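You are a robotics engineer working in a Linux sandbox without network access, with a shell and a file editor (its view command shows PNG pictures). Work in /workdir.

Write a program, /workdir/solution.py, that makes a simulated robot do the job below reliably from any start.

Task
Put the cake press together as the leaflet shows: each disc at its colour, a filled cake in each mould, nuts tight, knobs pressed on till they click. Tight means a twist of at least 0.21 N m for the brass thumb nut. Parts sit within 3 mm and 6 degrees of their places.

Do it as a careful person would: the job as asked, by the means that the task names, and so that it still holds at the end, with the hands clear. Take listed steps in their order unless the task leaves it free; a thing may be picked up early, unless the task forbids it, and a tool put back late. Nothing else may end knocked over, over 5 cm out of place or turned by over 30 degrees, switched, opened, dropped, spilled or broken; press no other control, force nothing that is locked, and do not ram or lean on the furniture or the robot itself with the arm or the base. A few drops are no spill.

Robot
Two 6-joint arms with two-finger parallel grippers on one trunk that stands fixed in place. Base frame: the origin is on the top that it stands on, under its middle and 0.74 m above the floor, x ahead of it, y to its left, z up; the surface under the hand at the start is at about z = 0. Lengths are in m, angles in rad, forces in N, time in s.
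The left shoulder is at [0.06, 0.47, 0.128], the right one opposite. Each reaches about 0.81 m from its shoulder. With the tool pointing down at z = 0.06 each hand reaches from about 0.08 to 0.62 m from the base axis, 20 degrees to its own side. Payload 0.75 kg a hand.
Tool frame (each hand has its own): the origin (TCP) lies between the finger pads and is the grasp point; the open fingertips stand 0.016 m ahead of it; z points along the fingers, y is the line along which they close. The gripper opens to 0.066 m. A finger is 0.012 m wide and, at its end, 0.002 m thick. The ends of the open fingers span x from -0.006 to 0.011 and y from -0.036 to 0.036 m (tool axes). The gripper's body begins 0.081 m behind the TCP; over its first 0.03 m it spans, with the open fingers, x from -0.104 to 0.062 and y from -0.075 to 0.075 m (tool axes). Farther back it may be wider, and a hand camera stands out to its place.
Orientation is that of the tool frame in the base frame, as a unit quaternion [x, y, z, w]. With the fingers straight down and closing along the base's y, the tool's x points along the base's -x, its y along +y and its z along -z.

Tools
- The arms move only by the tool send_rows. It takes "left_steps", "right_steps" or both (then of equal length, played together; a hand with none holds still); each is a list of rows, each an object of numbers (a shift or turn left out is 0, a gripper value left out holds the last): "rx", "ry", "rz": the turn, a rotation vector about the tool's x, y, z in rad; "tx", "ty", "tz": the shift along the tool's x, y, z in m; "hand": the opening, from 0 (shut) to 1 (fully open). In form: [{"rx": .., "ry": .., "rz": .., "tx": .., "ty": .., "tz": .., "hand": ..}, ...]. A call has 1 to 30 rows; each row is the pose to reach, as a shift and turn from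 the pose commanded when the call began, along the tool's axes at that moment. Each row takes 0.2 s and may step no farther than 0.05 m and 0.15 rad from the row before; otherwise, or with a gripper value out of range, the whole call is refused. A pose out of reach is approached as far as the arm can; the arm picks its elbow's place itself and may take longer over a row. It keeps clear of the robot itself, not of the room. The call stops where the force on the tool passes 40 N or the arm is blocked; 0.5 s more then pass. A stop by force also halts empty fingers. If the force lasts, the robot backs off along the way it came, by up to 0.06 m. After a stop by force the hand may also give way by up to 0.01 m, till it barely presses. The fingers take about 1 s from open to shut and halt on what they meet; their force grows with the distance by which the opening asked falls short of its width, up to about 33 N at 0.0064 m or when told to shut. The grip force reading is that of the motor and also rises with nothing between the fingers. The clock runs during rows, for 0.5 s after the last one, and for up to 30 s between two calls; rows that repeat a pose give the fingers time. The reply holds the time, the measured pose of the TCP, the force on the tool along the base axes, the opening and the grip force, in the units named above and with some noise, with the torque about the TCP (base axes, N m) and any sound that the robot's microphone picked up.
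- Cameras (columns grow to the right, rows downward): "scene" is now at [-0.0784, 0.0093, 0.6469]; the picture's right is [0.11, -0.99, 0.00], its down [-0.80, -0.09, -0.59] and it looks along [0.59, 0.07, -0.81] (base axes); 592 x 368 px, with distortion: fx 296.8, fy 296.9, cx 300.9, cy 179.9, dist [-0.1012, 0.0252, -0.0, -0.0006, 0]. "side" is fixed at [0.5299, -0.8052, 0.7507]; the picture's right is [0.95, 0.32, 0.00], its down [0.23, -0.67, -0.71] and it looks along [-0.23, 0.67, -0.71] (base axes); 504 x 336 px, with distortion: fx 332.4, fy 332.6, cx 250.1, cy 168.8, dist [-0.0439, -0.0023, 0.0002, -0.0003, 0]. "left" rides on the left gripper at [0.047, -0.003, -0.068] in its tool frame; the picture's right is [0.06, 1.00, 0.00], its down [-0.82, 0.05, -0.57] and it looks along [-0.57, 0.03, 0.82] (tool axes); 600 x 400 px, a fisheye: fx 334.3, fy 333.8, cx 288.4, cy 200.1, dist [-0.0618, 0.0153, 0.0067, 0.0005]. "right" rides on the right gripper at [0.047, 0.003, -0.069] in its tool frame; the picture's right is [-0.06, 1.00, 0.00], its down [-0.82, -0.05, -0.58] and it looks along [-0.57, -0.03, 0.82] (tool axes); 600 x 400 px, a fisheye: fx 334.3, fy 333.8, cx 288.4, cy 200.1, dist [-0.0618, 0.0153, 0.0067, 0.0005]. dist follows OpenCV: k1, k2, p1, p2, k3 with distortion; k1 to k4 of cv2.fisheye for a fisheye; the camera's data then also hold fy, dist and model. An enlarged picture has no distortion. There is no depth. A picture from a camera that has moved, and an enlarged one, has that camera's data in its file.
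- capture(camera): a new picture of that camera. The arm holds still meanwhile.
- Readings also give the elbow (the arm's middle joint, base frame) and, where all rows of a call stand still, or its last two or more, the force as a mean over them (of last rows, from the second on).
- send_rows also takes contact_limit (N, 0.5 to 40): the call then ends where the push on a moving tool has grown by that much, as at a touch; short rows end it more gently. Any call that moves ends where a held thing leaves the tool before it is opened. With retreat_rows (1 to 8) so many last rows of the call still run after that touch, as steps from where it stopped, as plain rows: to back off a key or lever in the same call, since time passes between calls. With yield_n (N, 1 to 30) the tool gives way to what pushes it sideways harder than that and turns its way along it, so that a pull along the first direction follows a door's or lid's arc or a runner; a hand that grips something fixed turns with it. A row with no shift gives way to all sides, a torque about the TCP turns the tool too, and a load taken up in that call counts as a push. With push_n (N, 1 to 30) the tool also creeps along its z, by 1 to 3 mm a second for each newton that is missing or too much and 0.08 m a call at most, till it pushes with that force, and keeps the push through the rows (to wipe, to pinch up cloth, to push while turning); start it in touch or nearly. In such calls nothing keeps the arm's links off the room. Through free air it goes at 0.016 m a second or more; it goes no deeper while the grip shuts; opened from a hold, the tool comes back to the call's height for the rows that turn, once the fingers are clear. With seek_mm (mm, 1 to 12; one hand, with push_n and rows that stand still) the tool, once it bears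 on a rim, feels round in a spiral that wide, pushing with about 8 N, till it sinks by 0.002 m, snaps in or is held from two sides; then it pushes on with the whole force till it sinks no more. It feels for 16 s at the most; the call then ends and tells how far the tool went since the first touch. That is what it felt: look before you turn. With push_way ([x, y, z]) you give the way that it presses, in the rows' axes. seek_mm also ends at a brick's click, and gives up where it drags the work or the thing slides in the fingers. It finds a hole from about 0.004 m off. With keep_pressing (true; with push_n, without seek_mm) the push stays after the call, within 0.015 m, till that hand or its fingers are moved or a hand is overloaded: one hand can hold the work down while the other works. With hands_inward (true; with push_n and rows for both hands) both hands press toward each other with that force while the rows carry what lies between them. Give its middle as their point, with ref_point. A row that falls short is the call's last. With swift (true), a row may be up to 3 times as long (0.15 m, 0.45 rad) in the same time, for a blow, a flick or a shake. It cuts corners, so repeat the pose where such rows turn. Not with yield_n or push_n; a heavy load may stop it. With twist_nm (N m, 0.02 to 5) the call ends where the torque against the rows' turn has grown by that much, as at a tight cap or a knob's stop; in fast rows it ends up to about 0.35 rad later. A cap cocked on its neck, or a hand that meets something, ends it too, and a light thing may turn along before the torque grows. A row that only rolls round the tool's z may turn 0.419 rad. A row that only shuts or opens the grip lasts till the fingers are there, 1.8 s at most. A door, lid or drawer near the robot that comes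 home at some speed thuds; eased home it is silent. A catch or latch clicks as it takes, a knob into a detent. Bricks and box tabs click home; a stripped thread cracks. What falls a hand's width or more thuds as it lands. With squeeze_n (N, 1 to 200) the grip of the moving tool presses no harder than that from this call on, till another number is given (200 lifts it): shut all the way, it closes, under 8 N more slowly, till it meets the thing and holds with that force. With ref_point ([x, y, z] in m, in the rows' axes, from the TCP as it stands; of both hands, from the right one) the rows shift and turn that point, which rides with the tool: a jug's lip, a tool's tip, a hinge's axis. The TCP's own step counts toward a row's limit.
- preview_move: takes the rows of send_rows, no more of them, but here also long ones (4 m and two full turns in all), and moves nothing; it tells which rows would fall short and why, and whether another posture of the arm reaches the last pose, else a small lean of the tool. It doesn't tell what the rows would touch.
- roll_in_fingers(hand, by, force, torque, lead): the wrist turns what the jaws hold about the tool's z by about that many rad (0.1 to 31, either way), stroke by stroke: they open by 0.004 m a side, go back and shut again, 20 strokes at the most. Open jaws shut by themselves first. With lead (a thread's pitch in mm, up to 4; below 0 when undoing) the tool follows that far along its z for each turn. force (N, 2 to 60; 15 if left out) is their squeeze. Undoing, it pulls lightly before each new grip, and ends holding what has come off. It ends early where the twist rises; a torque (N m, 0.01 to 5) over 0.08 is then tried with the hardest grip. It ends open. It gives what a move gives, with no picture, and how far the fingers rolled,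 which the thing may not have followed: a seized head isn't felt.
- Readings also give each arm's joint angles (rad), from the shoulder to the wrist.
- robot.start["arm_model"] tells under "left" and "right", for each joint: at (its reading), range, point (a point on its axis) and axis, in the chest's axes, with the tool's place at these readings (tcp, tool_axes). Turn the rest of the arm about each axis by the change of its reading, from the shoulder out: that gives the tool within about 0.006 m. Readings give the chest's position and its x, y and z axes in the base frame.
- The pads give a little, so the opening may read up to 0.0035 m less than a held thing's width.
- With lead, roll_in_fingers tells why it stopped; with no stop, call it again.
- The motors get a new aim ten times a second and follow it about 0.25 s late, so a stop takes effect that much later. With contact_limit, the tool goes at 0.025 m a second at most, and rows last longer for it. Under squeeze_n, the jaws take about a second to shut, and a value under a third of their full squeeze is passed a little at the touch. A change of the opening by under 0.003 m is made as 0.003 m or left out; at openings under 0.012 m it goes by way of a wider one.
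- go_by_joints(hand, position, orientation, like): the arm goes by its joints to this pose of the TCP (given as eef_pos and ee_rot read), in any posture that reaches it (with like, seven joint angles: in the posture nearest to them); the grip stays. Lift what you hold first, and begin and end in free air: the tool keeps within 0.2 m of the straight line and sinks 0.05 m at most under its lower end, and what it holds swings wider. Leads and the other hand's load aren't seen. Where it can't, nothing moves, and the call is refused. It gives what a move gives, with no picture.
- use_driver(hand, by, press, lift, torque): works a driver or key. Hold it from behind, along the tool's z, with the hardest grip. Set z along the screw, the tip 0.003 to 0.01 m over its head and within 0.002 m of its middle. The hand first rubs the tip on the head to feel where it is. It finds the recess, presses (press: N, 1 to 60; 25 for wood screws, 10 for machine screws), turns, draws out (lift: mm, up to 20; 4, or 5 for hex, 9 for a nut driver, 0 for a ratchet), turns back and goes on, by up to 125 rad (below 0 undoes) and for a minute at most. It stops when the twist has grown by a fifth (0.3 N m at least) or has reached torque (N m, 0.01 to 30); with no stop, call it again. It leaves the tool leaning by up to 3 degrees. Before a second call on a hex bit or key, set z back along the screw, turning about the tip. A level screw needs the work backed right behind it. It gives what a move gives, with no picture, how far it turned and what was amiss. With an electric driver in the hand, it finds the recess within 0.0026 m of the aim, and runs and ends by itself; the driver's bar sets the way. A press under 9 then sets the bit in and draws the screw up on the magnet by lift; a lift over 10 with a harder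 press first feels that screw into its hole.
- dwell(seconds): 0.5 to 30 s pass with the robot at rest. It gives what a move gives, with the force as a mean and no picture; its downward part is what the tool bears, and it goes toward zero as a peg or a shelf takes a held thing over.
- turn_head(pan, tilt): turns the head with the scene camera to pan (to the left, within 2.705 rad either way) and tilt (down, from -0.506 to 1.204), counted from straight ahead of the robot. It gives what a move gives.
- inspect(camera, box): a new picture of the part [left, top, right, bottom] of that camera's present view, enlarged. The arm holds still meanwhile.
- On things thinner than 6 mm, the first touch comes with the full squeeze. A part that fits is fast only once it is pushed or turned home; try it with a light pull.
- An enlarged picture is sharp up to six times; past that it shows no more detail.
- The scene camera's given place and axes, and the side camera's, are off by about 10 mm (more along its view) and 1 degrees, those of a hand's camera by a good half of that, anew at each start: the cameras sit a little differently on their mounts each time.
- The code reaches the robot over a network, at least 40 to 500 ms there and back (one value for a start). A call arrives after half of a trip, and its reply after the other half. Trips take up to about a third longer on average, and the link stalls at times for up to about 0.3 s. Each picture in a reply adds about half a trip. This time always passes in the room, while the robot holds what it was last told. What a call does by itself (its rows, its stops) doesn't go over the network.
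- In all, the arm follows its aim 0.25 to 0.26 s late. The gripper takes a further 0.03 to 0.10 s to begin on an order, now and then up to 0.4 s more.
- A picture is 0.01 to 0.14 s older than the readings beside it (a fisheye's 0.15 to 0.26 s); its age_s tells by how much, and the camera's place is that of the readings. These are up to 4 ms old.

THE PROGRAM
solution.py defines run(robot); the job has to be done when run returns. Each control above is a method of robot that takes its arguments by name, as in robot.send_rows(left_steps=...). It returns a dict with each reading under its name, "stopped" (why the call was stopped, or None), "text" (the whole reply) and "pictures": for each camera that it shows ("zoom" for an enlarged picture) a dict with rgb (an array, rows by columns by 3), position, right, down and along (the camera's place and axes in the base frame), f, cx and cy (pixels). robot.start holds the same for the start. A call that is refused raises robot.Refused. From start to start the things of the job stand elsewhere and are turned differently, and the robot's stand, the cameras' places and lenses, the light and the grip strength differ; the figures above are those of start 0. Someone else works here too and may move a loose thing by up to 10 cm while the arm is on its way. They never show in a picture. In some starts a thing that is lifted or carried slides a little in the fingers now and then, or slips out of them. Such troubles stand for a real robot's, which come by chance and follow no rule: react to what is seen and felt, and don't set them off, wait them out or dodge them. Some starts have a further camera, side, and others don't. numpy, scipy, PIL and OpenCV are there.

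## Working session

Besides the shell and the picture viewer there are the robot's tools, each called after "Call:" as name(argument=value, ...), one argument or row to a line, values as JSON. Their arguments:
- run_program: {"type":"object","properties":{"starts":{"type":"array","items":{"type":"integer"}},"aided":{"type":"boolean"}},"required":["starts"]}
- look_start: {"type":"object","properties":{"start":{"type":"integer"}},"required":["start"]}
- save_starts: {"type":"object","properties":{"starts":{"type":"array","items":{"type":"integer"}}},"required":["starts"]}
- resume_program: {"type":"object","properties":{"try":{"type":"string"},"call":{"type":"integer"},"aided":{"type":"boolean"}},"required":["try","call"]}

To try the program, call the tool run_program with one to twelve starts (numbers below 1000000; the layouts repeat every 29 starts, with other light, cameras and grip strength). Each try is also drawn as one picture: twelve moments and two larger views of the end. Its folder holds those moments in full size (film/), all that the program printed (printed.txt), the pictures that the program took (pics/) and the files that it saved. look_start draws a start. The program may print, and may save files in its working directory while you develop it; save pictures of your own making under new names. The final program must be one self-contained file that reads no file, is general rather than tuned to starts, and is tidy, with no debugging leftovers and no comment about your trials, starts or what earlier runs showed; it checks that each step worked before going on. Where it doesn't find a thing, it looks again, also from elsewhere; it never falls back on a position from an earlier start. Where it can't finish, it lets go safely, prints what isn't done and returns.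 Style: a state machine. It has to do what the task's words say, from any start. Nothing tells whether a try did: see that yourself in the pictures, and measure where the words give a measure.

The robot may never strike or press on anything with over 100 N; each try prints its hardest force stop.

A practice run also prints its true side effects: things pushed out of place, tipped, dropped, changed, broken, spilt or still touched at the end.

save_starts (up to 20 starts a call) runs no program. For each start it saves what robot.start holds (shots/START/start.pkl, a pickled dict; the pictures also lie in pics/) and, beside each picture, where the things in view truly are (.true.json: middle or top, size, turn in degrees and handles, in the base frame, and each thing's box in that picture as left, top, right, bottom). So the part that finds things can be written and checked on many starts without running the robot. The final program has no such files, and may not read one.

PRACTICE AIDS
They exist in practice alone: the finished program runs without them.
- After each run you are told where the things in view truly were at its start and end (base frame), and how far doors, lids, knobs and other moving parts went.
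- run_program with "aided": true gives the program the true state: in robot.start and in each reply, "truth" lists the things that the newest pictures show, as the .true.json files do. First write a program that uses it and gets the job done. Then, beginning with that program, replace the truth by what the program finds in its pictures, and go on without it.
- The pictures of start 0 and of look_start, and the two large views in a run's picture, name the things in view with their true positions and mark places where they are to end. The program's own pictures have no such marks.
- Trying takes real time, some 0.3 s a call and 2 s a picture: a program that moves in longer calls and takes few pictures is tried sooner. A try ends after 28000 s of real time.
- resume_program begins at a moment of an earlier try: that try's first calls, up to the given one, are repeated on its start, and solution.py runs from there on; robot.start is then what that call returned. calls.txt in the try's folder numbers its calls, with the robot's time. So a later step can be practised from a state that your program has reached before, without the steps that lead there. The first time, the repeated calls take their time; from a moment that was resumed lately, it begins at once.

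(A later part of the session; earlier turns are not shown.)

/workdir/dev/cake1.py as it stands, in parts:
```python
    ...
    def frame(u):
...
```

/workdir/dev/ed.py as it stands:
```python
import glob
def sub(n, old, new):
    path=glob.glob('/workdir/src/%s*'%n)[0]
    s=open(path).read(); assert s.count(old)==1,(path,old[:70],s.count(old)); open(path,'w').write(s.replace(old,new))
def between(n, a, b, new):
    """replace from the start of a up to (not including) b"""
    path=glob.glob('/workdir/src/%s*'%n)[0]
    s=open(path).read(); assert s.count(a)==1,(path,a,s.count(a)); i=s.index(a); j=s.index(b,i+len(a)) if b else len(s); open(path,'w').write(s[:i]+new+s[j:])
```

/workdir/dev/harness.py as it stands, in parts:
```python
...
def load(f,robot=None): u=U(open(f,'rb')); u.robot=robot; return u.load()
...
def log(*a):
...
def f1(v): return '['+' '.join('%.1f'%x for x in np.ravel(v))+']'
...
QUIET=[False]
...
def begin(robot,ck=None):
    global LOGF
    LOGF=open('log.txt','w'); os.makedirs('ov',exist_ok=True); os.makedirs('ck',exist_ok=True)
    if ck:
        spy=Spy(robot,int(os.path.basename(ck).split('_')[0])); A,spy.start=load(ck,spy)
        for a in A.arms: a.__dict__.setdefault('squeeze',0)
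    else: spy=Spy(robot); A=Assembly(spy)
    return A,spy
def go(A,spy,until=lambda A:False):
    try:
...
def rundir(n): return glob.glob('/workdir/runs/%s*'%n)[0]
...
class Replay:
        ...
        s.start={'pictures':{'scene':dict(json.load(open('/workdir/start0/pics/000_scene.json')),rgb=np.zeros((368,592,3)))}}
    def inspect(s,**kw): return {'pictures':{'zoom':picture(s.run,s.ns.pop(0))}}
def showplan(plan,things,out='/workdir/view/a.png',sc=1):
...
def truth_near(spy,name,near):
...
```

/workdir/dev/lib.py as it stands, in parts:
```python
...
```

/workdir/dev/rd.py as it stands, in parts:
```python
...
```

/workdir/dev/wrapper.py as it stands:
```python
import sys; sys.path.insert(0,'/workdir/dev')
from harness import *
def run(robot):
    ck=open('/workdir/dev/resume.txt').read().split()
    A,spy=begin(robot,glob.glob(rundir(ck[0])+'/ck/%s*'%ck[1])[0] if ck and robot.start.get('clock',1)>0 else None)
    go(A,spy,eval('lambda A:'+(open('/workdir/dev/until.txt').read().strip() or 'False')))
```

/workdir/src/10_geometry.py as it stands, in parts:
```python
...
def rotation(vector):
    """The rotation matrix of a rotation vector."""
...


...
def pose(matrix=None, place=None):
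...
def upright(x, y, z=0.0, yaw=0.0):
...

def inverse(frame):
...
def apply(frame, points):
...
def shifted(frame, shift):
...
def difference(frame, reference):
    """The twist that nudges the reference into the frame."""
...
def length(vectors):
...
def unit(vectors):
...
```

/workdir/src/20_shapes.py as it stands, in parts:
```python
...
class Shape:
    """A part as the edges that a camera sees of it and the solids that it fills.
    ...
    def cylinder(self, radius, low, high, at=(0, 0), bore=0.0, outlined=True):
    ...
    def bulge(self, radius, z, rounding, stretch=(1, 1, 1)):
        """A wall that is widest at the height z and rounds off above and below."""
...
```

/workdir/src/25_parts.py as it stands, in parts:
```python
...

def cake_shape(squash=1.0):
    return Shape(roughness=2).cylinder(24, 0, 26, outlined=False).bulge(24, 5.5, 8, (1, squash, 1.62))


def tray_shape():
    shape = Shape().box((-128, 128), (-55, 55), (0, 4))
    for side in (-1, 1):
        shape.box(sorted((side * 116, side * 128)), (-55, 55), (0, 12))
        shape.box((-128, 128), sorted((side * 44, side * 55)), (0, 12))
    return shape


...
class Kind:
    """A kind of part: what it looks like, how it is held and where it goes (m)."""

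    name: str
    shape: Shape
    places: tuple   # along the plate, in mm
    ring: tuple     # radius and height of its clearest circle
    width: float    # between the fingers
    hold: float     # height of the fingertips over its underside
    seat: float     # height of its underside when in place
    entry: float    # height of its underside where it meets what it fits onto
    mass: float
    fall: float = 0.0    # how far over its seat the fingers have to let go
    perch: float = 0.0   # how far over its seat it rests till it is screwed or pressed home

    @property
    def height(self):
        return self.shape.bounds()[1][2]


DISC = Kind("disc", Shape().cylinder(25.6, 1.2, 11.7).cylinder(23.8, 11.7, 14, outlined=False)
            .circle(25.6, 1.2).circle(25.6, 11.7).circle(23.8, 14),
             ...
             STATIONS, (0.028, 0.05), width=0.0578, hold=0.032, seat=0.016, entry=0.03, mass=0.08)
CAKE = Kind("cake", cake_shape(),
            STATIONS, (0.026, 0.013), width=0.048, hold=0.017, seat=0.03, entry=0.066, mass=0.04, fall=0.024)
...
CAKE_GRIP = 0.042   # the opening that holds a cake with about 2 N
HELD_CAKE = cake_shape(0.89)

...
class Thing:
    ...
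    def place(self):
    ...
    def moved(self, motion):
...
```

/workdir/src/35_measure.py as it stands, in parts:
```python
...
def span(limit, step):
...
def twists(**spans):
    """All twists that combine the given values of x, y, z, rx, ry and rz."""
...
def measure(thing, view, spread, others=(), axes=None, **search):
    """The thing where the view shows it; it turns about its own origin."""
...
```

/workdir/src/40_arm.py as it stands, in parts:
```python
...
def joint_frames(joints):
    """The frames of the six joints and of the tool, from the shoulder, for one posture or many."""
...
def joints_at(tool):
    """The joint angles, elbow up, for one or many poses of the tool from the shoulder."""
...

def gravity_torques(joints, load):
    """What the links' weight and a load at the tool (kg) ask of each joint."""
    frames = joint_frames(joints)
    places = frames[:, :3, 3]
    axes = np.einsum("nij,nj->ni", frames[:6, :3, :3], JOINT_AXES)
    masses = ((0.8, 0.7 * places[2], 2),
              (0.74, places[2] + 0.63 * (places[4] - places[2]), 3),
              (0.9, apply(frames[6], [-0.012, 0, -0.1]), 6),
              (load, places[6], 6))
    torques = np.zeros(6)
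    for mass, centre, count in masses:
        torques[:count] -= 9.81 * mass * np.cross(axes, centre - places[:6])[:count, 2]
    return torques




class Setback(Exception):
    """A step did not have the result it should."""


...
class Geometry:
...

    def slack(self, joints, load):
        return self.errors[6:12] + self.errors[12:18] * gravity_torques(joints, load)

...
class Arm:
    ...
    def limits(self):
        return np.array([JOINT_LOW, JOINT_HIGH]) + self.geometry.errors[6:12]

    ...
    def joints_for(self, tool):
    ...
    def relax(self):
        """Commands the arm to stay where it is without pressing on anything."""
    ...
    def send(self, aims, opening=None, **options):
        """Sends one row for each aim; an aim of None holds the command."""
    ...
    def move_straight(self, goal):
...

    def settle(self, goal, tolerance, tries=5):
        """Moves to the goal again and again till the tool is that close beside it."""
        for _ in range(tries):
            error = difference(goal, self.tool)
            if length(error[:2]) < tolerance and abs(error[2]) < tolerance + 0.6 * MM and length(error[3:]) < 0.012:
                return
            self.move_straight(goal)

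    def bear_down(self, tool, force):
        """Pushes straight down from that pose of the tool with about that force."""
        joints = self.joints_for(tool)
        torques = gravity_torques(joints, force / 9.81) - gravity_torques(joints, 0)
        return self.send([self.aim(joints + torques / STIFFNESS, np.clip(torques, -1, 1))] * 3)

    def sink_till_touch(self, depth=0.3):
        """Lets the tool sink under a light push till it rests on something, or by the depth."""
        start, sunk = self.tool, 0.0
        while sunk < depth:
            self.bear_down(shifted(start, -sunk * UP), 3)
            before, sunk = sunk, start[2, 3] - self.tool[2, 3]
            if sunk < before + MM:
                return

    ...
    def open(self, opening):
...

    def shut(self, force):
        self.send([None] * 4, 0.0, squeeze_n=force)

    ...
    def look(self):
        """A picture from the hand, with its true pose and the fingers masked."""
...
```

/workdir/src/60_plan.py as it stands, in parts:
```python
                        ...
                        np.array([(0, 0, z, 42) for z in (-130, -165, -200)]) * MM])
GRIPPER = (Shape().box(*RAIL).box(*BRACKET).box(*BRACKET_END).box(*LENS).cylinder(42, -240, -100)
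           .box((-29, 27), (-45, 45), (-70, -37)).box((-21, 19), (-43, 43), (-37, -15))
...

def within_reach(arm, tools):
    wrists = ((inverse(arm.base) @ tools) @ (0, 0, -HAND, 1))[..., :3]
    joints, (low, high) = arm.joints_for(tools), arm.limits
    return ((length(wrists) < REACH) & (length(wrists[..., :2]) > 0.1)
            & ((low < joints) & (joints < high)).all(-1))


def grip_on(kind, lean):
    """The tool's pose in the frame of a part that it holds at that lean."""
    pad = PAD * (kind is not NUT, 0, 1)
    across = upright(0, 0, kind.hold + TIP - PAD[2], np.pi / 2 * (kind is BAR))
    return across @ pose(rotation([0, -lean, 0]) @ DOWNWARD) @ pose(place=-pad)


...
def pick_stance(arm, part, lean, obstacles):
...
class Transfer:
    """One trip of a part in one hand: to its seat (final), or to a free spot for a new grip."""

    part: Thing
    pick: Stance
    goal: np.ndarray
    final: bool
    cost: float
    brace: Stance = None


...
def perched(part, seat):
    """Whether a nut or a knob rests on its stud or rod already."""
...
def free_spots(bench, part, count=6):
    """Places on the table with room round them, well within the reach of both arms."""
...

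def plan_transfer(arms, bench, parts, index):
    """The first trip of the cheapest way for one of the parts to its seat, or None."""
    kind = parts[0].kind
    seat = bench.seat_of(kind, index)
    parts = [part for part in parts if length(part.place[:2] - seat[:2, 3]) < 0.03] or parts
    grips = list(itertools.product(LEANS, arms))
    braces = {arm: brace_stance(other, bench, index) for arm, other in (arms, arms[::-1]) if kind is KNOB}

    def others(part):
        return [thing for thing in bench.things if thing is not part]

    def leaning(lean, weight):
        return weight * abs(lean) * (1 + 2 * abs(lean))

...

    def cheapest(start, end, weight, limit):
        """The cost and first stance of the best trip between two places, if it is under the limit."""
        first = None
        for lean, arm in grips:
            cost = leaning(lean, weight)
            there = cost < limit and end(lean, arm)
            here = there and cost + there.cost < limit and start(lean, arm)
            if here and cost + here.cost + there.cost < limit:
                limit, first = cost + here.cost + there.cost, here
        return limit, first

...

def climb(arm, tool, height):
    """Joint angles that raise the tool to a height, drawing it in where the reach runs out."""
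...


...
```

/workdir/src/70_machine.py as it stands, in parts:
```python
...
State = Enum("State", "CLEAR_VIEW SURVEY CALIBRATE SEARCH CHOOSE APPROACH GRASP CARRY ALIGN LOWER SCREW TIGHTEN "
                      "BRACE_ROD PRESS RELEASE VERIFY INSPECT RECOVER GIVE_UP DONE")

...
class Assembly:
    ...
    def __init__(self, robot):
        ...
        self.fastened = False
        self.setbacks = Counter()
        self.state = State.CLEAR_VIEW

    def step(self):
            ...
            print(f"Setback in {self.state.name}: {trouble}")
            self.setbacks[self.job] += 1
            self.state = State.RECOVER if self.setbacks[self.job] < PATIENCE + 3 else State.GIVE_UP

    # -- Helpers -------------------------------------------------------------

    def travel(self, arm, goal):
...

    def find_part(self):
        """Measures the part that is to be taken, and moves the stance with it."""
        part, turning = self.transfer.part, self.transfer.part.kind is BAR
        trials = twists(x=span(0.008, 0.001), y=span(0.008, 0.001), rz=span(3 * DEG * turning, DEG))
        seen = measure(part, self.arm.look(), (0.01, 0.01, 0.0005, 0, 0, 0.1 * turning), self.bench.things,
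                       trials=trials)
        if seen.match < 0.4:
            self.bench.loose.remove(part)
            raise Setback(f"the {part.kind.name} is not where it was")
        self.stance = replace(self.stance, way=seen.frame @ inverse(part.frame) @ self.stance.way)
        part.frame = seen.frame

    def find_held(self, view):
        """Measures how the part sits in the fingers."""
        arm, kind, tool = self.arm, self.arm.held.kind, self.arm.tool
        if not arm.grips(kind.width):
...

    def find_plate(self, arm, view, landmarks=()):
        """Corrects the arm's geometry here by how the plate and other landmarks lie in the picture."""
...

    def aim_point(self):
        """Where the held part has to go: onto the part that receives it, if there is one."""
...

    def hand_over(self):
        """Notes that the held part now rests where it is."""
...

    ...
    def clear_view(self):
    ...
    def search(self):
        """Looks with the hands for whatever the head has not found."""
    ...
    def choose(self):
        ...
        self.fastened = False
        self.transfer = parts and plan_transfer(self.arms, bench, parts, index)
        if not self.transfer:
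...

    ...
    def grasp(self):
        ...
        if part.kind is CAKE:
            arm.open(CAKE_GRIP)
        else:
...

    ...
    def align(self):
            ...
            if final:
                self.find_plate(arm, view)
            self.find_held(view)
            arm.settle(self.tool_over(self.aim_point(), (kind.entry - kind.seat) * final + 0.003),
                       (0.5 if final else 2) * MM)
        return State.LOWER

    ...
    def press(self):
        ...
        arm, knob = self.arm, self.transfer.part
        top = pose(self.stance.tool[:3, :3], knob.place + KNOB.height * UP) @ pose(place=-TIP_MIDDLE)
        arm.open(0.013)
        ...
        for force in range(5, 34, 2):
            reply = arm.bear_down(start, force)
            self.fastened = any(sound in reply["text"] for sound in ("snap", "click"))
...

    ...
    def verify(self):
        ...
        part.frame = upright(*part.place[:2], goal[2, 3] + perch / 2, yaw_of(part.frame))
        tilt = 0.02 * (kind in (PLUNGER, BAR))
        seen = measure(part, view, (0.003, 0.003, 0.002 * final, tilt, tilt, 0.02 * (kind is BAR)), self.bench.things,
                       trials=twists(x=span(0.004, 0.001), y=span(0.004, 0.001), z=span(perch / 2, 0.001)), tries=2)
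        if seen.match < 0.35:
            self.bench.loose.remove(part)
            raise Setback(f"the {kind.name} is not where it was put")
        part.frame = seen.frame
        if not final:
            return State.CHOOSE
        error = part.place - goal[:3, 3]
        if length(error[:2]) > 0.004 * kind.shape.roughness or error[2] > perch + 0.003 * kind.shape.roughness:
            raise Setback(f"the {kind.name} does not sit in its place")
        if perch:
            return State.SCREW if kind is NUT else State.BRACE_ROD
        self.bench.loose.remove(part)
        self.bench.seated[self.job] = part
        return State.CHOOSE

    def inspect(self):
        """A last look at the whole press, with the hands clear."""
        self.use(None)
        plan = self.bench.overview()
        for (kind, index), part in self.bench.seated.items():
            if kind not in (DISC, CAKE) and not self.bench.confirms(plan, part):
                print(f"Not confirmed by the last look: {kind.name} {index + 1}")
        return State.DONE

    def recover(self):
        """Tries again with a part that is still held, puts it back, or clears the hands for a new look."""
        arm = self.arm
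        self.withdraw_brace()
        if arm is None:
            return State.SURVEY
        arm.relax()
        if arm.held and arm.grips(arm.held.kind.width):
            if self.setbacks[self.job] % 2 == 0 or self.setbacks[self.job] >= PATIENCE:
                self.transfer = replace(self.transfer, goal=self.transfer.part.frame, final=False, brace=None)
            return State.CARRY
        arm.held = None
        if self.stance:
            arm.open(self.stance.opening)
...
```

Call:
resume_program(
  try="022_start1",
  call=267,
  aided=true,
)

```text
start 1: the program crashed; ended at 619 s after 31 calls; force stops 0; side effects: press cake is still touched; picture: runs/025_start1/film.png
truly, at the start (base frame, m): red pattern disc middle [0.44, 0.087, 0.007], turned -108.0 degrees; tall ring mould middle [0.314, 0.372, 0.025], turned -97.0 degrees; filled cake middle [0.279, -0.364, 0.017], turned -85.0 degrees; plunger middle [0.428, -0.189, 0.057], turned 39.0 degrees; yellow pattern disc middle [0.459, 0.282, 0.007], turned -58.0 degrees; tall ring mould middle [0.399, 0.373, 0.025], turned 87.0 degrees; filled cake middle [0.353, -0.358, 0.017], turned -15.0 degrees; plunger middle [0.137, -0.091, 0.057], turned -99.0 degrees; green pattern disc middle [0.372, 0.281, 0.007], turned -112.0 degrees; tall ring mould middle [0.59, 0.286, 0.025], turned -105.0 degrees; filled cake middle [0.428, -0.351, 0.017], turned 55.0 degrees; plunger middle [0.539, -0.326, 0.057], turned -134.0 degrees; guide bar middle [0.208, 0.03, 0.006], turned -90.0 degrees; black knob middle [0.112, 0.168, 0.014], turned -59.0 degrees; black knob middle [0.214, 0.274, 0.014], turned -115.0 degrees; black knob middle [0.098, 0.343, 0.014], turned 29.0 degrees
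truly, at the end (base frame, m): red pattern disc middle [0.3, 0.097, 0.023], turned -108.0 degrees; tall ring mould middle [0.3, 0.097, 0.041], turned -137.0 degrees; filled cake middle [0.28, -0.363, 0.017], turned -84.0 degrees; plunger middle [0.428, -0.189, 0.057], turned 39.0 degrees; yellow pattern disc middle [0.3, 0.015, 0.023], turned -100.0 degrees; tall ring mould middle [0.299, 0.015, 0.041], turned 47.0 degrees; filled cake middle [0.364, -0.351, 0.018], turned -12.0 degrees; plunger middle [0.137, -0.091, 0.057], turned -99.0 degrees; green pattern disc middle [0.3, -0.068, 0.023], turned -162.0 degrees; tall ring mould middle [0.3, -0.068, 0.041], turned -75.0 degrees; filled cake middle [0.302, 0.098, 0.043], turned 97.0 degrees; plunger middle [0.539, -0.326, 0.057], turned -134.0 degrees; guide bar middle [0.208, 0.03, 0.006], turned -90.0 degrees; black knob middle [0.112, 0.168, 0.014], turned -59.0 degrees; black knob middle [0.214, 0.274, 0.014], turned -115.0 degrees; black knob middle [0.098, 0.343, 0.014], turned 29.0 degrees
Traceback (most recent call last):
  File "solution.py", line 12, in run
    arm.move_straight(shifted(arm.tool,(40-hold)*MM*UP))
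    ~~~~~~~~~~~~~~~~~^^^^^^^^^^^^^^^^^^^^^^^^^^^^^^^^^^^
  File "/workdir/src/40_arm.py", line 257, in move_straight
    self.follow([self.joints_for(nudged(start, way * (step + 1) / count)) for step in range(count)])
    ~~~~~~~~~~~^^^^^^^^^^^^^^^^^^^^^^^^^^^^^^^^^^^^^^^^^^^^^^^^^^^^^^^^^^^^^^^^^^^^^^^^^^^^^^^^^^^^^
  File "/workdir/src/40_arm.py", line 250, in follow
    raise Setback(f"the {self.hand} arm was stopped: {reply['stopped']}")
lib.Setback: the right arm was stopped: stopped in row 1 (right hand): the held thing left the tool; the commanded pose is now the measured one
```

```bash
cd /workdir; cut -c1-150 runs/025_start1/log.txt | grep -v "left the tool"
```

```text
CHOOSE #267 t=0 cpu=0.1 cake 1 right final from [352.0 -357.7 4.0] lean 0 cost 0.0
    ov1 find_part cake m=0.80 [0.3 -0.1 0.1 0.0 0.0 0.0]
    ov2 find_part cake m=0.78 [-0.2 -0.1 0.0 0.0 0.0 0.0]
  APPROACH #267 t=574 cpu=0.3 
17 0 0 in hand [1.5 0.5 32.3] moved [0.4 0.4] TRUE [0.9 0.1 13.0] tilt 0
17 -2 0 in hand [0.2 -0.1 32.6] moved [-0.1 -0.5] TRUE [1.3 -0.1 13.0] tilt 0
17 2 0 in hand [3.8 0.2 32.1] moved [-11.2 4.2] TRUE [1.8 -0.1 13.0] tilt 0
```

```bash
cd /workdir/dev; cat > ../solution.py <<'EOF'
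import sys; sys.path.insert(0,'/workdir/dev')
from harness import *
def run(robot):
    A,spy=begin(robot,glob.glob(rundir('022_start1')+'/ck/0267_CHOOSE*')[0])
    go(A,spy,lambda A:A.state is State.GRASP)
    arm=A.arm; part=A.transfer.part; QUIET[0]=True; home=shifted(A.stance.tool,(0.02,0,0))
    for hold,dx,slow in ((17,-1,0),(17,-3,0),(17,1,0),(17,2,0),(17,-4,0),(17,-1,1),(17,-3,1),(17,2,1),(12,-1,0),(12,2,0),(12,-4,0),(8,2,0),(8,-4,0),(20,-1,0),(20,2,0),(20,-4,0),(17,-1,0),(17,-1,0)):
        ax=A.stance.tool[:3,:3]
        tool=shifted(A.stance.tool,(hold-17)*MM*UP-dx*MM*ax[:,0])
        arm.settle(tool,0.6*MM,2)
        arm.send([None]*4,0.0405); x0=part.moved(inverse(arm.tool)).place; g=(arm.opening*1000,arm.squeeze)
        for k in range(2):
            with suppress(Setback): arm.move_straight(shifted(home,23*MM*UP)); break
        at=apply(arm.tool,x0*(1,0,1))
        if slow:
            arm.open(0.0445); arm.open(0.0485)
        arm.open(0.060)
        shift=(at-part.place)*(1,1,0); part.frame[:3,3]+=shift; A.stance.way[:,:3,3]+=shift
        arm.move_straight(shifted(A.stance.tool,0.026*UP)); A.find_part(); part.frame[2,3]=0.004; A.stance.way[:,2,3]+=0.0368-A.stance.way[0,2,3]
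        log(hold,dx,slow,f1(g),'in hand',f1(x0*1000),'moved',f1(((part.place-at)@ax)[:2]*1000),truth_near(spy,'cake',part.place))
EOF
```

```text
(no output)
```

Call:
resume_program(
  try="022_start1",
  call=267,
  aided=true,
)

```text
start 1: the program crashed; ended at 746 s after 101 calls; force stops 0; side effects: none; picture: runs/026_start1/film.png
truly, at the start (base frame, m): red pattern disc middle [0.44, 0.087, 0.007], turned -108.0 degrees; tall ring mould middle [0.314, 0.372, 0.025], turned -97.0 degrees; filled cake middle [0.279, -0.364, 0.017], turned -85.0 degrees; plunger middle [0.428, -0.189, 0.057], turned 39.0 degrees; yellow pattern disc middle [0.459, 0.282, 0.007], turned -58.0 degrees; tall ring mould middle [0.399, 0.373, 0.025], turned 87.0 degrees; filled cake middle [0.353, -0.358, 0.017], turned -15.0 degrees; plunger middle [0.137, -0.091, 0.057], turned -99.0 degrees; green pattern disc middle [0.372, 0.281, 0.007], turned -112.0 degrees; tall ring mould middle [0.59, 0.286, 0.025], turned -105.0 degrees; filled cake middle [0.428, -0.351, 0.017], turned 55.0 degrees; plunger middle [0.539, -0.326, 0.057], turned -134.0 degrees; guide bar middle [0.208, 0.03, 0.006], turned -90.0 degrees; black knob middle [0.112, 0.168, 0.014], turned -59.0 degrees; black knob middle [0.214, 0.274, 0.014], turned -115.0 degrees; black knob middle [0.098, 0.343, 0.014], turned 29.0 degrees
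truly, at the end (base frame, m): tall ring mould middle [0.3, 0.097, 0.041], turned -137.0 degrees; filled cake middle [0.28, -0.363, 0.017], turned -84.0 degrees; plunger middle [0.428, -0.189, 0.057], turned 39.0 degrees; yellow pattern disc middle [0.3, 0.015, 0.023], turned -100.0 degrees; tall ring mould middle [0.299, 0.015, 0.041], turned 47.0 degrees; filled cake middle [0.372, -0.34, 0.017], turned -9.0 degrees; plunger middle [0.137, -0.091, 0.057], turned -99.0 degrees; green pattern disc middle [0.3, -0.068, 0.023], turned -162.0 degrees; tall ring mould middle [0.3, -0.068, 0.041], turned -75.0 degrees; filled cake middle [0.302, 0.098, 0.043], turned 97.0 degrees; plunger middle [0.539, -0.326, 0.057], turned -134.0 degrees; guide bar middle [0.208, 0.03, 0.006], turned -90.0 degrees; black knob middle [0.112, 0.168, 0.014], turned -59.0 degrees; black knob middle [0.214, 0.274, 0.014], turned -115.0 degrees; black knob middle [0.098, 0.343, 0.014], turned 29.0 degrees; brass thumb nut middle [0.14, -0.181, 0.009], turned 148.0 degrees
Traceback (most recent call last):
  File "solution.py", line 19, in run
    arm.move_straight(shifted(A.stance.tool,0.026*UP)); A.find_part(); part.frame[2,3]=0.004; A.stance.way[:,2,3]+=0.0368-A.stance.way[0,2,3]
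                                                        ~~~~~~~~~~~^^
  File "/workdir/src/70_machine.py", line 82, in find_part
    raise Setback(f"the {part.kind.name} is not where it was")
lib.Setback: the cake is not where it was
```

```bash
cd /workdir; cut -c1-110 runs/026_start1/log.txt
```

```text
CHOOSE #267 t=0 cpu=0.1 cake 1 right final from [352.0 -357.7 4.0] lean 0 cost 0.0
    ov1 find_part cake m=0.79 [0.2 -0.1 0.1 0.0 0.0 0.0]
    ov2 find_part cake m=0.73 [-0.2 -0.0 0.1 0.0 0.0 0.0]
  APPROACH #267 t=574 cpu=0.3 
17 -1 0 [41.4 2.8] in hand [1.3 0.6 32.2] moved [-0.3 -0.4] TRUE [1.5 -0.2 13.0] tilt 0
17 -3 0 [41.2 2.8] in hand [-0.9 0.3 32.6] moved [-0.1 -0.8] TRUE [1.2 0.1 13.0] tilt 0
17 1 0 [41.2 3.3] in hand [2.6 0.3 32.0] moved [-2.4 0.4] TRUE [1.2 0.3 13.0] tilt 0
17 2 0 [41.0 2.8] in hand [4.2 0.1 32.7] moved [-6.8 1.2] TRUE [0.7 0.4 13.0] tilt 0
17 -4 0 [40.9 2.8] in hand [-2.8 0.0 32.3] moved [-4.7 -5.8] TRUE [6.1 -8.3 13.0] tilt 0
    #306 send_rows: stopped in row 3 (right hand): the held thing left the tool; the commanded pose is now the
17 -1 1 [38.4 0.9] in hand [1.6 0.6 32.8] moved [-8.5 -6.2] TRUE [1.1 -0.8 13.0] tilt 0
    #316 send_rows: stopped in row 4 (right hand): the held thing left the tool; the commanded pose is now the
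17 -3 1 [40.6 0.1] in hand [-1.4 -0.0 32.4] moved [-1.1 -1.5] TRUE [1.5 -0.9 13.0] tilt 0
    #326 send_rows: stopped in row 4 (right hand): the held thing left the tool; the commanded pose is now the
17 2 1 [40.3 1.9] in hand [4.0 0.8 32.7] moved [1.3 0.4] TRUE [1.2 -0.6 13.0] tilt 0
12 -1 0 [40.9 1.7] in hand [1.4 0.3 27.2] moved [-1.0 2.7] TRUE [1.6 -0.0 13.0] tilt 0
    #342 send_rows: stopped in row 4 (right hand): the held thing left the tool; the commanded pose is now the
12 2 0 [34.6 12.3] in hand [3.7 0.2 27.2] moved [-8.8 6.1] TRUE [1.4 -0.6 13.0] tilt 0
    #350 send_rows: stopped in row 4 (right hand): the held thing left the tool; the commanded pose is now the
12 -4 0 [40.3 2.0] in hand [-2.6 -0.0 27.2] moved [1.9 -2.6] TRUE [1.1 -0.7 13.0] tilt 0
8 2 0 [41.0 2.4] in hand [3.7 -0.2 23.5] moved [-12.0 7.5] TRUE [1.1 0.1 13.0] tilt 0
```

```bash
cd /workdir/dev
python3 - <<'EOF'
import json,glob,numpy as np
out=[]
for s in range(29):
    T={}
    for f in glob.glob('/workdir/shots/%d/pics/*true.json'%s):
        for t in json.load(open(f))['things']: T[t['name'],tuple(t['centre'])]=1
    for n,c in T:
        for sh in (.47,-.47):
            r=np.hypot(c[0]-.06,c[1]-sh)
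            if r<.2: out.append((round(r*1000),s,n.split()[-1],round(np.degrees(np.arctan2(c[1]-sh,c[0]-.06)))))
print(sorted(out))
EOF
cat > ../solution.py <<'EOF'
import sys,re; sys.path.insert(0,'/workdir/dev')
from harness import *
def run(robot):
    A,spy=begin(robot); A.clear_view(); arm=A.arms[0]; arm.relax(); first=True
    def T(r,az,z,lean,roll):
        return upright(0,0,z-.128,az*DEG)@upright(r,0)@pose(rotation([0,-lean*DEG,0]))@upright(0,0,0,roll*DEG)@pose(DOWNWARD)
    for az,z in ((-73,.026),(-73,.07),(-73,.12),(-30,.026)):
        for lean in (0,-10,-20,-30):
            o=[]
            for roll in (0,45,90,135,170):
                rs=np.r_[0.3,np.arange(.24,.075,-.01)]
                rows=[dict(zip(ROW_KEYS,difference(inverse(arm.command)@T(r,az,z,lean,roll),np.eye(4)).tolist())) for r in rs]
                t=robot.preview_move(left_steps=rows)['text']
                if first: log(t[:500]); first=False
                m=re.search(r'rows? (\d+)',t); o.append('%d%s'%(rs[int(m[1])-1]*1000+.5,'b' if 'body' in t[:m.end()+120] else 'j') if m else 'ok')
            log(az,z,lean,o,f1(joints_at(T(.13,az,z,lean,0))*10))
EOF
```

```text
[(125, 2, 'knob', -90), (133, 1, 'knob', -73), (134, 28, 'knob', -90), (136, 14, 'knob', -77), (137, 18, 'plunger', 73), (141, 11, 'plunger', 119), (143, 12, 'knob', -71), (145, 16, 'plunger', 84), (148, 11, 'knob', -32), (149, 12, 'knob', -38), (151, 19, 'plunger', 71), (151, 21, 'mould', -44), (152, 11, 'knob', -87), (154, 9, 'knob', -46), (160, 21, 'plunger', 99), (163, 26, 'knob', -72), (165, 7, 'mould', -1), (165, 25, 'knob', -18), (166, 10, 'knob', -58), (166, 18, 'cake', 14), (166, 23, 'knob', -90), (166, 24, 'knob', -87), (167, 13, 'knob', -80), (168, 13, 'plunger', 103), (169, 3, 'knob', -48), (169, 20, 'knob', -9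), (170, 23, 'mould', -18), (172, 19, 'cake', 3), (172, 23, 'knob', -42), (174, 14, 'knob', -28), (175, 16, 'mould', -45), (175, 24, 'plunger', 68), (175, 26, 'cake', 20), (176, 4, 'knob', -97), (177, 10, 'disc', -29), (177, 17, 'cake', 10), (178, 15, 'knob', -46), (179, 4, 'plunger', 78), (182, 25, 'knob', -83), (183, 15, 'knob', -76), (186, 27, 'knob', -66), (188, 28, 'cake', 12), (192, 25, 'knob', -106), (193, 6, 'cake', 17), (193, 7, 'knob', -69), (194, 11, 'cake', 31), (194, 16, 'knob', -89), (195, 20, 'knob', -69), (195, 23, 'cake', 38), (196, 7, 'mould', -35), (197, 8, 'plunger', 40), (199, 10, 'knob', -4)]
```

Call:
run_program(
  starts=[1],
)

```text
start 1: the program ran to its end; ended at 39 s after 84 calls; force stops 0; side effects: none; picture: runs/027_start1/film.png
truly, at the start (base frame, m): red pattern disc middle [0.44, 0.087, 0.007], turned -108.0 degrees; tall ring mould middle [0.314, 0.372, 0.025], turned -97.0 degrees; filled cake middle [0.279, -0.364, 0.017], turned -85.0 degrees; plunger middle [0.428, -0.189, 0.057], turned 39.0 degrees; yellow pattern disc middle [0.459, 0.282, 0.007], turned -58.0 degrees; tall ring mould middle [0.399, 0.373, 0.025], turned 87.0 degrees; filled cake middle [0.353, -0.358, 0.017], turned -15.0 degrees; plunger middle [0.137, -0.091, 0.057], turned -99.0 degrees; green pattern disc middle [0.372, 0.281, 0.007], turned -112.0 degrees; tall ring mould middle [0.59, 0.286, 0.025], turned -105.0 degrees; filled cake middle [0.428, -0.351, 0.017], turned 55.0 degrees; plunger middle [0.539, -0.326, 0.057], turned -134.0 degrees; guide bar middle [0.208, 0.03, 0.006], turned -90.0 degrees; black knob middle [0.112, 0.168, 0.014], turned -59.0 degrees; black knob middle [0.214, 0.274, 0.014],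 turned -115.0 degrees; black knob middle [0.098, 0.343, 0.014], turned 29.0 degrees
truly, at the end (base frame, m): red pattern disc middle [0.44, 0.087, 0.007], turned -108.0 degrees; tall ring mould middle [0.314, 0.372, 0.025], turned -97.0 degrees; filled cake middle [0.279, -0.364, 0.017], turned -85.0 degrees; plunger middle [0.428, -0.189, 0.057], turned 39.0 degrees; yellow pattern disc middle [0.459, 0.282, 0.007], turned -58.0 degrees; tall ring mould middle [0.399, 0.373, 0.025], turned 87.0 degrees; filled cake middle [0.353, -0.358, 0.017], turned -15.0 degrees; plunger middle [0.137, -0.091, 0.057], turned -99.0 degrees; green pattern disc middle [0.372, 0.281, 0.007], turned -112.0 degrees; tall ring mould middle [0.59, 0.286, 0.025], turned -105.0 degrees; filled cake middle [0.428, -0.351, 0.017], turned 55.0 degrees; plunger middle [0.539, -0.326, 0.057], turned -134.0 degrees; guide bar middle [0.208, 0.03, 0.006], turned -90.0 degrees; black knob middle [0.112, 0.168, 0.014], turned -59.0 degrees; black knob middle [0.214, 0.274, 0.014], turned -115.0 degrees; black knob middle [0.098, 0.343, 0.014], turned 29.0 degrees
```

```bash
cd /workdir; cut -c1-500 runs/027_start1/log.txt
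```

```text
left hand would fall short: row 13, 14, 15, 16, 17, 18 (row 13: the arm would meet the robot's body; short by 0.005 m and 0.0 rad; no clear posture reaches the last pose from here)
-73 0.026 0 ['130b', '160b', '160b', '160b', '140b'] [-12.7 -5.3 27.9 0.0 8.8 -0.0]
-73 0.026 -10 ['120b', '150b', '150b', '150b', '120b'] [-12.7 -3.7 27.0 -0.0 9.9 -0.0]
-73 0.026 -20 ['110b', '140b', '140b', '140b', '110b'] [-12.7 -2.1 26.1 -0.0 11.0 -0.0]
-73 0.026 -30 ['110b', '130b', '130b', '130b', '110b'] [-12.7 -0.6 25.2 -0.0 12.1 -0.0]
-73 0.07 0 ['110b', '140b', '150b', '140b', '120b'] [-12.7 -6.7 26.9 0.0 11.2 -0.0]
-73 0.07 -10 ['110b', '140b', '140b', '130b', '110b'] [-12.7 -5.1 26.1 -0.0 12.1 -0.0]
-73 0.07 -20 ['110b', '140b', '140b', '130b', '110b'] [-12.7 -3.5 25.3 -0.0 13.1 0.0]
-73 0.07 -30 ['120b', '140b', '130b', '130b', '110b'] [-12.7 -2.0 24.6 -0.0 14.0 -0.0]
-73 0.12 0 ['ok', '80b', '90b', '80b', 'ok'] [-12.7 -7.6 25.5 0.0 13.4 -0.0]
-73 0.12 -10 ['ok', '80b', '90b', '80b', 'ok'] [-12.7 -6.0 24.9 -0.0 14.3 -0.0]
-73 0.12 -20 ['ok', '80b', '80b', '80b', 'ok'] [-12.7 -4.6 24.2 -0.0 15.2 -0.0]
-73 0.12 -30 ['ok', 'ok', 'ok', 'ok', 'ok'] [-12.7 -3.1 23.7 -0.0 16.1 -0.0]
-30 0.026 0 ['130b', '170b', '170b', '170b', '140b'] [-5.2 -5.3 27.9 0.0 8.8 0.0]
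-30 0.026 -10 ['120b', '160b', '160b', '160b', '130b'] [-5.2 -3.7 27.0 0.0 9.9 0.0]
-30 0.026 -20 ['110b', '140b', '150b', '150b', '120b'] [-5.2 -2.1 26.1 0.0 11.0 0.0]
-30 0.026 -30 ['110b', '140b', '150b', '140b', '120b'] [-5.2 -0.6 25.2 0.0 12.1 -0.0]
```

```bash
cd /workdir/dev; python3 - <<'EOF'
from ed import *
# parts
between('25','def cake_shape','def tray_shape','''def cake_shape(radius, widest, squash=1.0):
    shape = Shape(roughness=2).cylinder(24, 0, 26, outlined=False)
    return shape.bulge(radius, widest / 1.62, 8, (1, squash, 1.62))


''')
sub('25','Kind("cake", cake_shape(),','Kind("cake", cake_shape(24, 9),')
sub('25','HELD_CAKE = cake_shape(0.89)','HELD_CAKE = cake_shape(24, 9, 0.89)\nSHADED_CAKE = cake_shape(23.3, 13)   # as it looks at the bottom of a mould')
# arm
between('40','def gravity_torques','class Setback','''def levers(frames, point):
    """How each joint's turn moves a point that rides on it."""
    axes = np.einsum("nij,nj->ni", frames[:6, :3, :3], JOINT_AXES)
    return np.cross(axes, point - frames[:6, :3, 3])


def gravity_torques(joints, load):
    """What the links' weight and a load at the tool (kg) ask of each joint."""
    frames = joint_frames(joints)
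    places = frames[:, :3, 3]
    masses = ((0.8, 0.7 * places[2], 2),
              (0.74, places[2] + 0.63 * (places[4] - places[2]), 3),
              (0.9, apply(frames[6], [-0.012, 0, -0.1]), 6),
              (load, places[6], 6))
    torques = np.zeros(6)
    for mass, centre, count in masses:
        torques[:count] -= 9.81 * mass * levers(frames, centre)[:count, 2]
    return torques


''')
between('40','    def settle(','    def sink_till_touch','''    def settle(self, goal, tolerance, tries=5):
        """Moves to the goal again and again till the tool is that close beside it."""
        for _ in range(tries):
            error = difference(goal, self.tool)
            if length(error[:2]) < tolerance and abs(error[2]) < tolerance + 0.6 * MM and length(error[3:]) < 0.012:
                return
            self.move_straight(goal)
        if length(difference(goal, self.tool)[:3]) > tolerance + 0.003:
            raise Setback(f"the {self.hand} hand does not get where it should")

    def push(self, tool, force):
        """Pushes from that pose of the tool with about that force."""
        joints = self.joints_for(tool)
        frames = joint_frames(joints)
        torques = levers(frames, frames[6, :3, 3]) @ force
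        sense = np.clip(torques / min(1, 0.3 * length(force)), -1, 1)
        return self.send([self.aim(joints + torques / STIFFNESS, sense)] * 3)

''')
sub('40','self.bear_down(shifted(start, -sunk * UP), 3)','self.push(shifted(start, -sunk * UP), -3 * UP)')
sub('70','arm.bear_down(start, force)','arm.push(start, -force * UP)')
sub('40','''    def shut(self, force):''','''    def pinch(self, opening):
        """Closes to the opening in small steps, so that the fingers do not overshoot on something soft."""
        for steps in (3, 2, 1, 0):
            self.open(opening + steps * 0.0035)

    def shut(self, force):''')
# plan
sub('60','''GRIPPER = (''','''HAND_CORNERS = np.array([(62, 0, -65), (30, 0, -40), *itertools.product((-45, 0, 45), (-100, 100), [-70])]) * MM
GRIPPER = (''')
between('60','def within_reach','def grip_on','''def within_reach(arm, tools):
    """Which poses of the tool the arm can take without coming too near its own shoulder."""
    wrists = ((inverse(arm.base) @ tools) @ (0, 0, -HAND, 1))[..., :3]
    joints, (low, high) = arm.joints_for(tools), arm.limits
    read = joint_frames(joints - arm.geometry.zeros)[..., 6, :3, :]
    corners = HAND_CORNERS @ read[..., :3].swapaxes(-1, -2) + read[..., None, :, 3]
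    clear = (length(corners[..., :2]) > 0.08) | (corners[..., 2] > 0.06)
    return ((length(wrists) < REACH) & (length(wrists[..., :2]) > 0.1)
            & ((low < joints) & (joints < high)).all(-1) & clear.all(-1))


''')
sub('40','''    def slack(self, joints, load):
        return self.errors[6:12] +''','''    @property
    def zeros(self):
        return self.errors[6:12]

    def slack(self, joints, load):
        return self.zeros +''')
sub('40','+ self.geometry.errors[6:12]','+ self.geometry.zeros')
sub('60','pad = PAD * (kind is not NUT, 0, 1)','pad = PAD * (kind not in (CAKE, NUT), 0, 1)')
sub('60','''    pick: Stance
    goal: np.ndarray
    final: bool
    cost: float
''','''    lean: float
    pick: Stance
    goal: np.ndarray
    final: bool
    cost: float
''')
sub('60','''def plan_transfer(arms, bench, parts, index):
    """The first trip of the cheapest way for one of the parts to its seat, or None."""''','''def plan_transfer(arms, bench, parts, index, failures):
    """The first trip of the cheapest way for one of the parts to its seat, or None.

    failures counts how often each grip, as a lean and an arm, has gone wrong.
    """''')
between('60','    def leaning(lean, weight):','    @cache','')
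between('60','    def cheapest(','def climb','''    def cheapest(start, end, care, limit):
        """The cost, and the lean and first stance, of the best trip between two places that is under the limit."""
        first = None
        for lean, arm in grips:
            cost = care * abs(lean) * (1 + 2 * abs(lean)) + 2 * failures[lean, arm]
            there = cost < limit and end(lean, arm)
            here = there and cost + there.cost < limit and start(lean, arm)
            if here and cost + here.cost + there.cost < limit:
                limit, first = cost + here.cost + there.cost, (lean, here)
        return limit, first

    best, limit = None, np.inf
    care = 5 if kind is CAKE else 12
    for part in parts:
        start = seating if perched(part, seat) else partial(taking, part=part, standing=part)
        limit, first = cheapest(start, seating, care, limit)
        if first:
            best = Transfer(part, *first, seat, True, limit, braces.get(first[1].arm))
    for part in parts if kind not in (CAKE, BAR) else ():
        for spot in free_spots(bench, part) if limit > DETOUR + 0.5 else ():
            at_spot = partial(taking, part=part, standing=replace(part, frame=spot))
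            onward, second = cheapest(at_spot, seating, care, limit - DETOUR - 0.5)
            cost, first = cheapest(partial(taking, part=part, standing=part), at_spot, 5, limit - DETOUR - onward - 0.5)
            if first and second:
                limit = cost + DETOUR + onward
                best = Transfer(part, *first, spot, False, limit)
    return best


''')
# machine
sub('70','BRACE_ROD PRESS RELEASE VERIFY INSPECT','BRACE_ROD PRESS RELEASE VERIFY LEVEL_CAKE CENTRE_CAKE INSPECT')
sub('70','''        self.setbacks = Counter()
''','''        self.setbacks = Counter()   # for each job
        self.failures = Counter()   # for each grip, in the present job
        self.nudges = 0
''')
sub('70','''            self.setbacks[self.job] += 1
''','''            self.setbacks[self.job] += 1
            if self.transfer:
                self.failures[self.transfer.lean, self.transfer.pick.arm] += 1
''')
between('70','    def find_part(','    def find_held','''    def find_part(self):
        """Measures the part that is to be taken, and moves the stance with it."""
        part, long = self.transfer.part, self.transfer.part.kind is BAR
        trials = twists(x=span(0.008, 0.001), y=span(0.008, 0.001))
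        if long:
            trials = twists(x=span(0.008, 0.001), y=span(0.12, 0.002), rz=span(3 * DEG, DEG))
        seen = measure(part, self.arm.look(), (0.01, 0.01 + 0.1 * long, 0.0005, 0, 0, 0.1 * long), self.bench.things,
                       part.frame[:3, :3], trials=trials, tries=1 + 2 * long)
        if seen.match < 0.4 or length(seen.place - part.place) > 0.015:
            self.bench.loose.remove(part)
            raise Setback(f"the {part.kind.name} is not where it was")
        self.stance = replace(self.stance, way=seen.frame @ inverse(part.frame) @ self.stance.way)
        part.frame = seen.frame

''')
between('70','    def aim_point(','    def hand_over','''    def receiver(self):
        """The seated part that the held one has to go onto, if there is one."""
        kind, index = self.job
        below = {MOULD: DISC, CAKE: MOULD, PLUNGER: MOULD}.get(kind)
        return self.bench.seated.get((below, index)) if self.transfer.final else None

    def find_receiver(self, view):
        receiver = self.receiver()
        if receiver:
            others = self.bench.things + [self.arm.held.moved(self.arm.tool)]
            seen = measure(receiver, view, (0.001, 0.001, 0, 0, 0, 0), others,
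                           trials=twists(x=span(0.002, 0.0005), y=span(0.002, 0.0005)))
            if seen.match > 0.6 and length(seen.place[:2] - self.transfer.goal[:2, 3]) < 0.0025:
                receiver.frame = seen.frame

    def aim_point(self):
        """Where the held part has to go."""
        goal, receiver = self.transfer.goal.copy(), self.receiver()
        if receiver:
            goal[:2, 3] = receiver.place[:2]
        return goal

    def fingertips_at(self, place):
        """The tool's pose, turned as in the present stance, that has the fingertips at a place."""
        return pose(self.stance.tool[:3, :3], place) @ pose(place=-TIP_MIDDLE)

''')
sub('70','''                self.find_plate(arm, view)
            self.find_held(view)
''','''                self.find_plate(arm, view)
            self.find_held(view)
            self.find_receiver(view)
''')
sub('70','top = pose(self.stance.tool[:3, :3], knob.place + KNOB.height * UP) @ pose(place=-TIP_MIDDLE)','top = self.fingertips_at(knob.place + KNOB.height * UP)')
sub('70','arm.open(CAKE_GRIP)','arm.pinch(CAKE_GRIP)')
sub('70','plan_transfer(self.arms, bench, parts, index)','plan_transfer(self.arms, bench, parts, index, self.failures)')
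between('70','        tilt = 0.02 * (kind in (PLUNGER, BAR))','    def inspect(','''        tilt = 0.02 * (kind in (PLUNGER, BAR))
        seen = measure(replace(part, shape=SHADED_CAKE) if kind is CAKE and final else part, view,
                       (0.003, 0.003, 0.002 * (final and kind is not CAKE), tilt, tilt, 0.02 * (kind is BAR)),
                       [thing for thing in self.bench.things if thing is not part],
                       trials=twists(x=span(0.004, 0.001), y=span(0.004, 0.001), z=span(perch / 2, 0.001)), tries=2)
        if seen.match < 0.35:
            self.bench.loose.remove(part)
            raise Setback(f"the {kind.name} is not where it was put")
        part.frame = seen.frame
        if not final:
            return State.CHOOSE
        error = part.place - goal[:3, 3]
        if kind is CAKE and length(error) > 0.0022 and self.nudges < 3:
            self.nudges += 1
            return State.LEVEL_CAKE if self.nudges == 1 and length(error) > 0.003 else State.CENTRE_CAKE
        if length(error[:2]) > 0.004 * kind.shape.roughness or error[2] > perch + 0.003:
            raise Setback(f"the {kind.name} does not sit in its place")
        if perch:
            return State.SCREW if kind is NUT else State.BRACE_ROD
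        self.bench.loose.remove(part)
        self.bench.seated[self.job] = part
        self.failures, self.nudges = Counter(), 0
        return State.CHOOSE

    def level_cake(self):
        """A cake that hangs askew in its mould looks off centre: the fingertips press that side down."""
        arm, cake, seat = self.arm, self.transfer.part, self.transfer.goal[:3, 3]
        top = self.fingertips_at(seat + 0.012 * unit(cake.place - seat) + (CAKE.height + 0.002) * UP)
        arm.open(0)
        for height in (0.025, 0, 0.025):
            arm.move_straight(shifted(top, height * UP))
        arm.move_straight(self.fingertips_at(seat + 0.065 * UP))
        arm.open(self.stance.opening)
        return State.VERIFY

    def centre_cake(self):
        """Takes the mould, which has some play on its disc, and pushes the cake to the middle with it."""
        arm, cake, mould = self.arm, self.transfer.part, self.receiver()
        stance = pick_stance(arm, mould, self.transfer.lean,
                             [thing for thing in self.bench.things if thing not in (cake, mould)])
        if stance:
            arm.open(stance.opening)
            self.travel(arm, stance.gate)
            arm.settle(stance.tool, 0.8 * MM)
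            arm.shut(200)
            arm.move_straight(shifted(stance.tool, 0.003 * UP))
            arm.push(arm.tool, 1.2 * unit(self.transfer.goal[:3, 3] - cake.place))
            arm.move_straight(stance.tool)
            arm.open(stance.opening)
            arm.move_straight(stance.gate)
        return State.VERIFY

''')
s=open('harness.py').read()
s=s.replace("a.__dict__.setdefault('squeeze',0)\n","a.__dict__.setdefault('squeeze',0)\n        for k,v in dict(failures=Counter(),nudges=0).items(): A.__dict__.setdefault(k,v)\n        if A.transfer: A.transfer.__dict__.setdefault('lean',0.0)\n")
open('harness.py','w').write(s)
EOF
cp wrapper.py ../solution.py; echo "022_start1 0322_VERIFY" > resume.txt; echo "A.job==(PLUNGER,0)" > until.txt
```

```text
(no output)
```

Call:
resume_program(
  try="022_start1",
  call=322,
  aided=true,
)

```text
start 1: the program ran to its end; ended at 683 s after 8 calls; force stops 0; side effects: none; picture: runs/028_start1/film.png
truly, at the start (base frame, m): red pattern disc middle [0.44, 0.087, 0.007], turned -108.0 degrees; tall ring mould middle [0.314, 0.372, 0.025], turned -97.0 degrees; filled cake middle [0.279, -0.364, 0.017], turned -85.0 degrees; plunger middle [0.428, -0.189, 0.057], turned 39.0 degrees; yellow pattern disc middle [0.459, 0.282, 0.007], turned -58.0 degrees; tall ring mould middle [0.399, 0.373, 0.025], turned 87.0 degrees; filled cake middle [0.353, -0.358, 0.017], turned -15.0 degrees; plunger middle [0.137, -0.091, 0.057], turned -99.0 degrees; green pattern disc middle [0.372, 0.281, 0.007], turned -112.0 degrees; tall ring mould middle [0.59, 0.286, 0.025], turned -105.0 degrees; filled cake middle [0.428, -0.351, 0.017], turned 55.0 degrees; plunger middle [0.539, -0.326, 0.057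], turned -134.0 degrees; guide bar middle [0.208, 0.03, 0.006], turned -90.0 degrees; black knob middle [0.112, 0.168, 0.014], turned -59.0 degrees; black knob middle [0.214, 0.274, 0.014], turned -115.0 degrees; black knob middle [0.098, 0.343, 0.014], turned 29.0 degrees
truly, at the end (base frame, m): tall ring mould middle [0.3, 0.098, 0.041], turned -137.0 degrees; filled cake middle [0.3, -0.064, 0.043], turned -52.0 degrees; plunger middle [0.428, -0.189, 0.057], turned 39.0 degrees; tall ring mould middle [0.3, 0.014, 0.041], turned 47.0 degrees; filled cake middle [0.298, 0.012, 0.043], turned 28.0 degrees; plunger middle [0.137, -0.091, 0.057], turned -99.0 degrees; green pattern disc middle [0.301, -0.067, 0.023], turned -163.0 degrees; tall ring mould middle [0.3, -0.067, 0.041], turned -75.0 degrees; filled cake middle [0.301, 0.099, 0.043], turned 88.0 degrees; plunger middle [0.539, -0.326, 0.057], turned -134.0 degrees; guide bar middle [0.208, 0.03, 0.006], turned -90.0 degrees; black knob middle [0.112, 0.168, 0.014], turned -59.0 degrees; black knob middle [0.214, 0.274, 0.014], turned -115.0 degrees; black knob middle [0.098, 0.343, 0.014], turned 29.0 degrees; brass thumb nut middle [0.14, -0.181, 0.009], turned 148.0 degrees; brass thumb nut middle [0.285, -0.225, 0.009], turned 130.0 degrees
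```

```bash
cd /workdir; cut -c1-140 runs/028_start1/log.txt; cd dev; python3 rd.py 028 322 370 | cut -c1-90
```

```text
    ov1 find_plate plate m=0.85 [0.1 -0.1 0.3 0.1 -0.2 1.0]
    ov2 verify cake m=0.67 [4.1 0.0 0.0 -0.0 0.0 -0.0]
  VERIFY #322 t=0 cpu=0.1 part-goal [4.5 -1.9 0.0] tilt 0.0 TRUE [2.7 -2.1 9.0] tilt 35
  LEVEL_CAKE #323 t=682 cpu=0.0 
    ov3 find_plate plate m=0.90 [0.1 -0.1 0.1 0.0 -0.1 0.7]
    ov4 verify cake m=0.59 [-4.8 0.7 0.0 -0.0 -0.0 0.0]
  VERIFY #329 t=682 cpu=0.1 part-goal [-0.3 -1.2 0.0] tilt 0.0 TRUE [0.7 2.9 0.0] tilt 0
CHOOSE #330 t=682 cpu=0.1 plunger 0 left final from [136.7 -91.3 -0.0] lean 10 cost 2.9
0323_LEVEL_CAKE.pkl
324 send 2 r t671 [0.4 -1.8 31.1] w0.0 g26 F [4.7 8.2 1.8] Mz -0.03 roll 0.00
325 send 7 r t673 [11.0 -4.2 11.1] w0.0 g26 F [2.3 4.3 -0.2] Mz -0.03 roll -0.02
326 send 8 r t676 [10.9 -5.1 -14.3] w0.0 g26 F [0.1 0.6 -1.7] Mz -0.02 roll -0.01
327 send 8 r t678 [11.4 -4.3 12.3] w0.0 g26 F [5.2 10.4 3.4] Mz -0.09 roll -0.02
328 send 6 r t680 [0.7 0.0 24.3] w0.0 g26 F [2.9 3.2 -0.3] Mz 0.0 roll 0.01
329 send 2 r t682 [0.8 -0.3 23.3] w60.5 g0 F [5.9 9.0 1.9] Mz 0.0 roll 0.01
```

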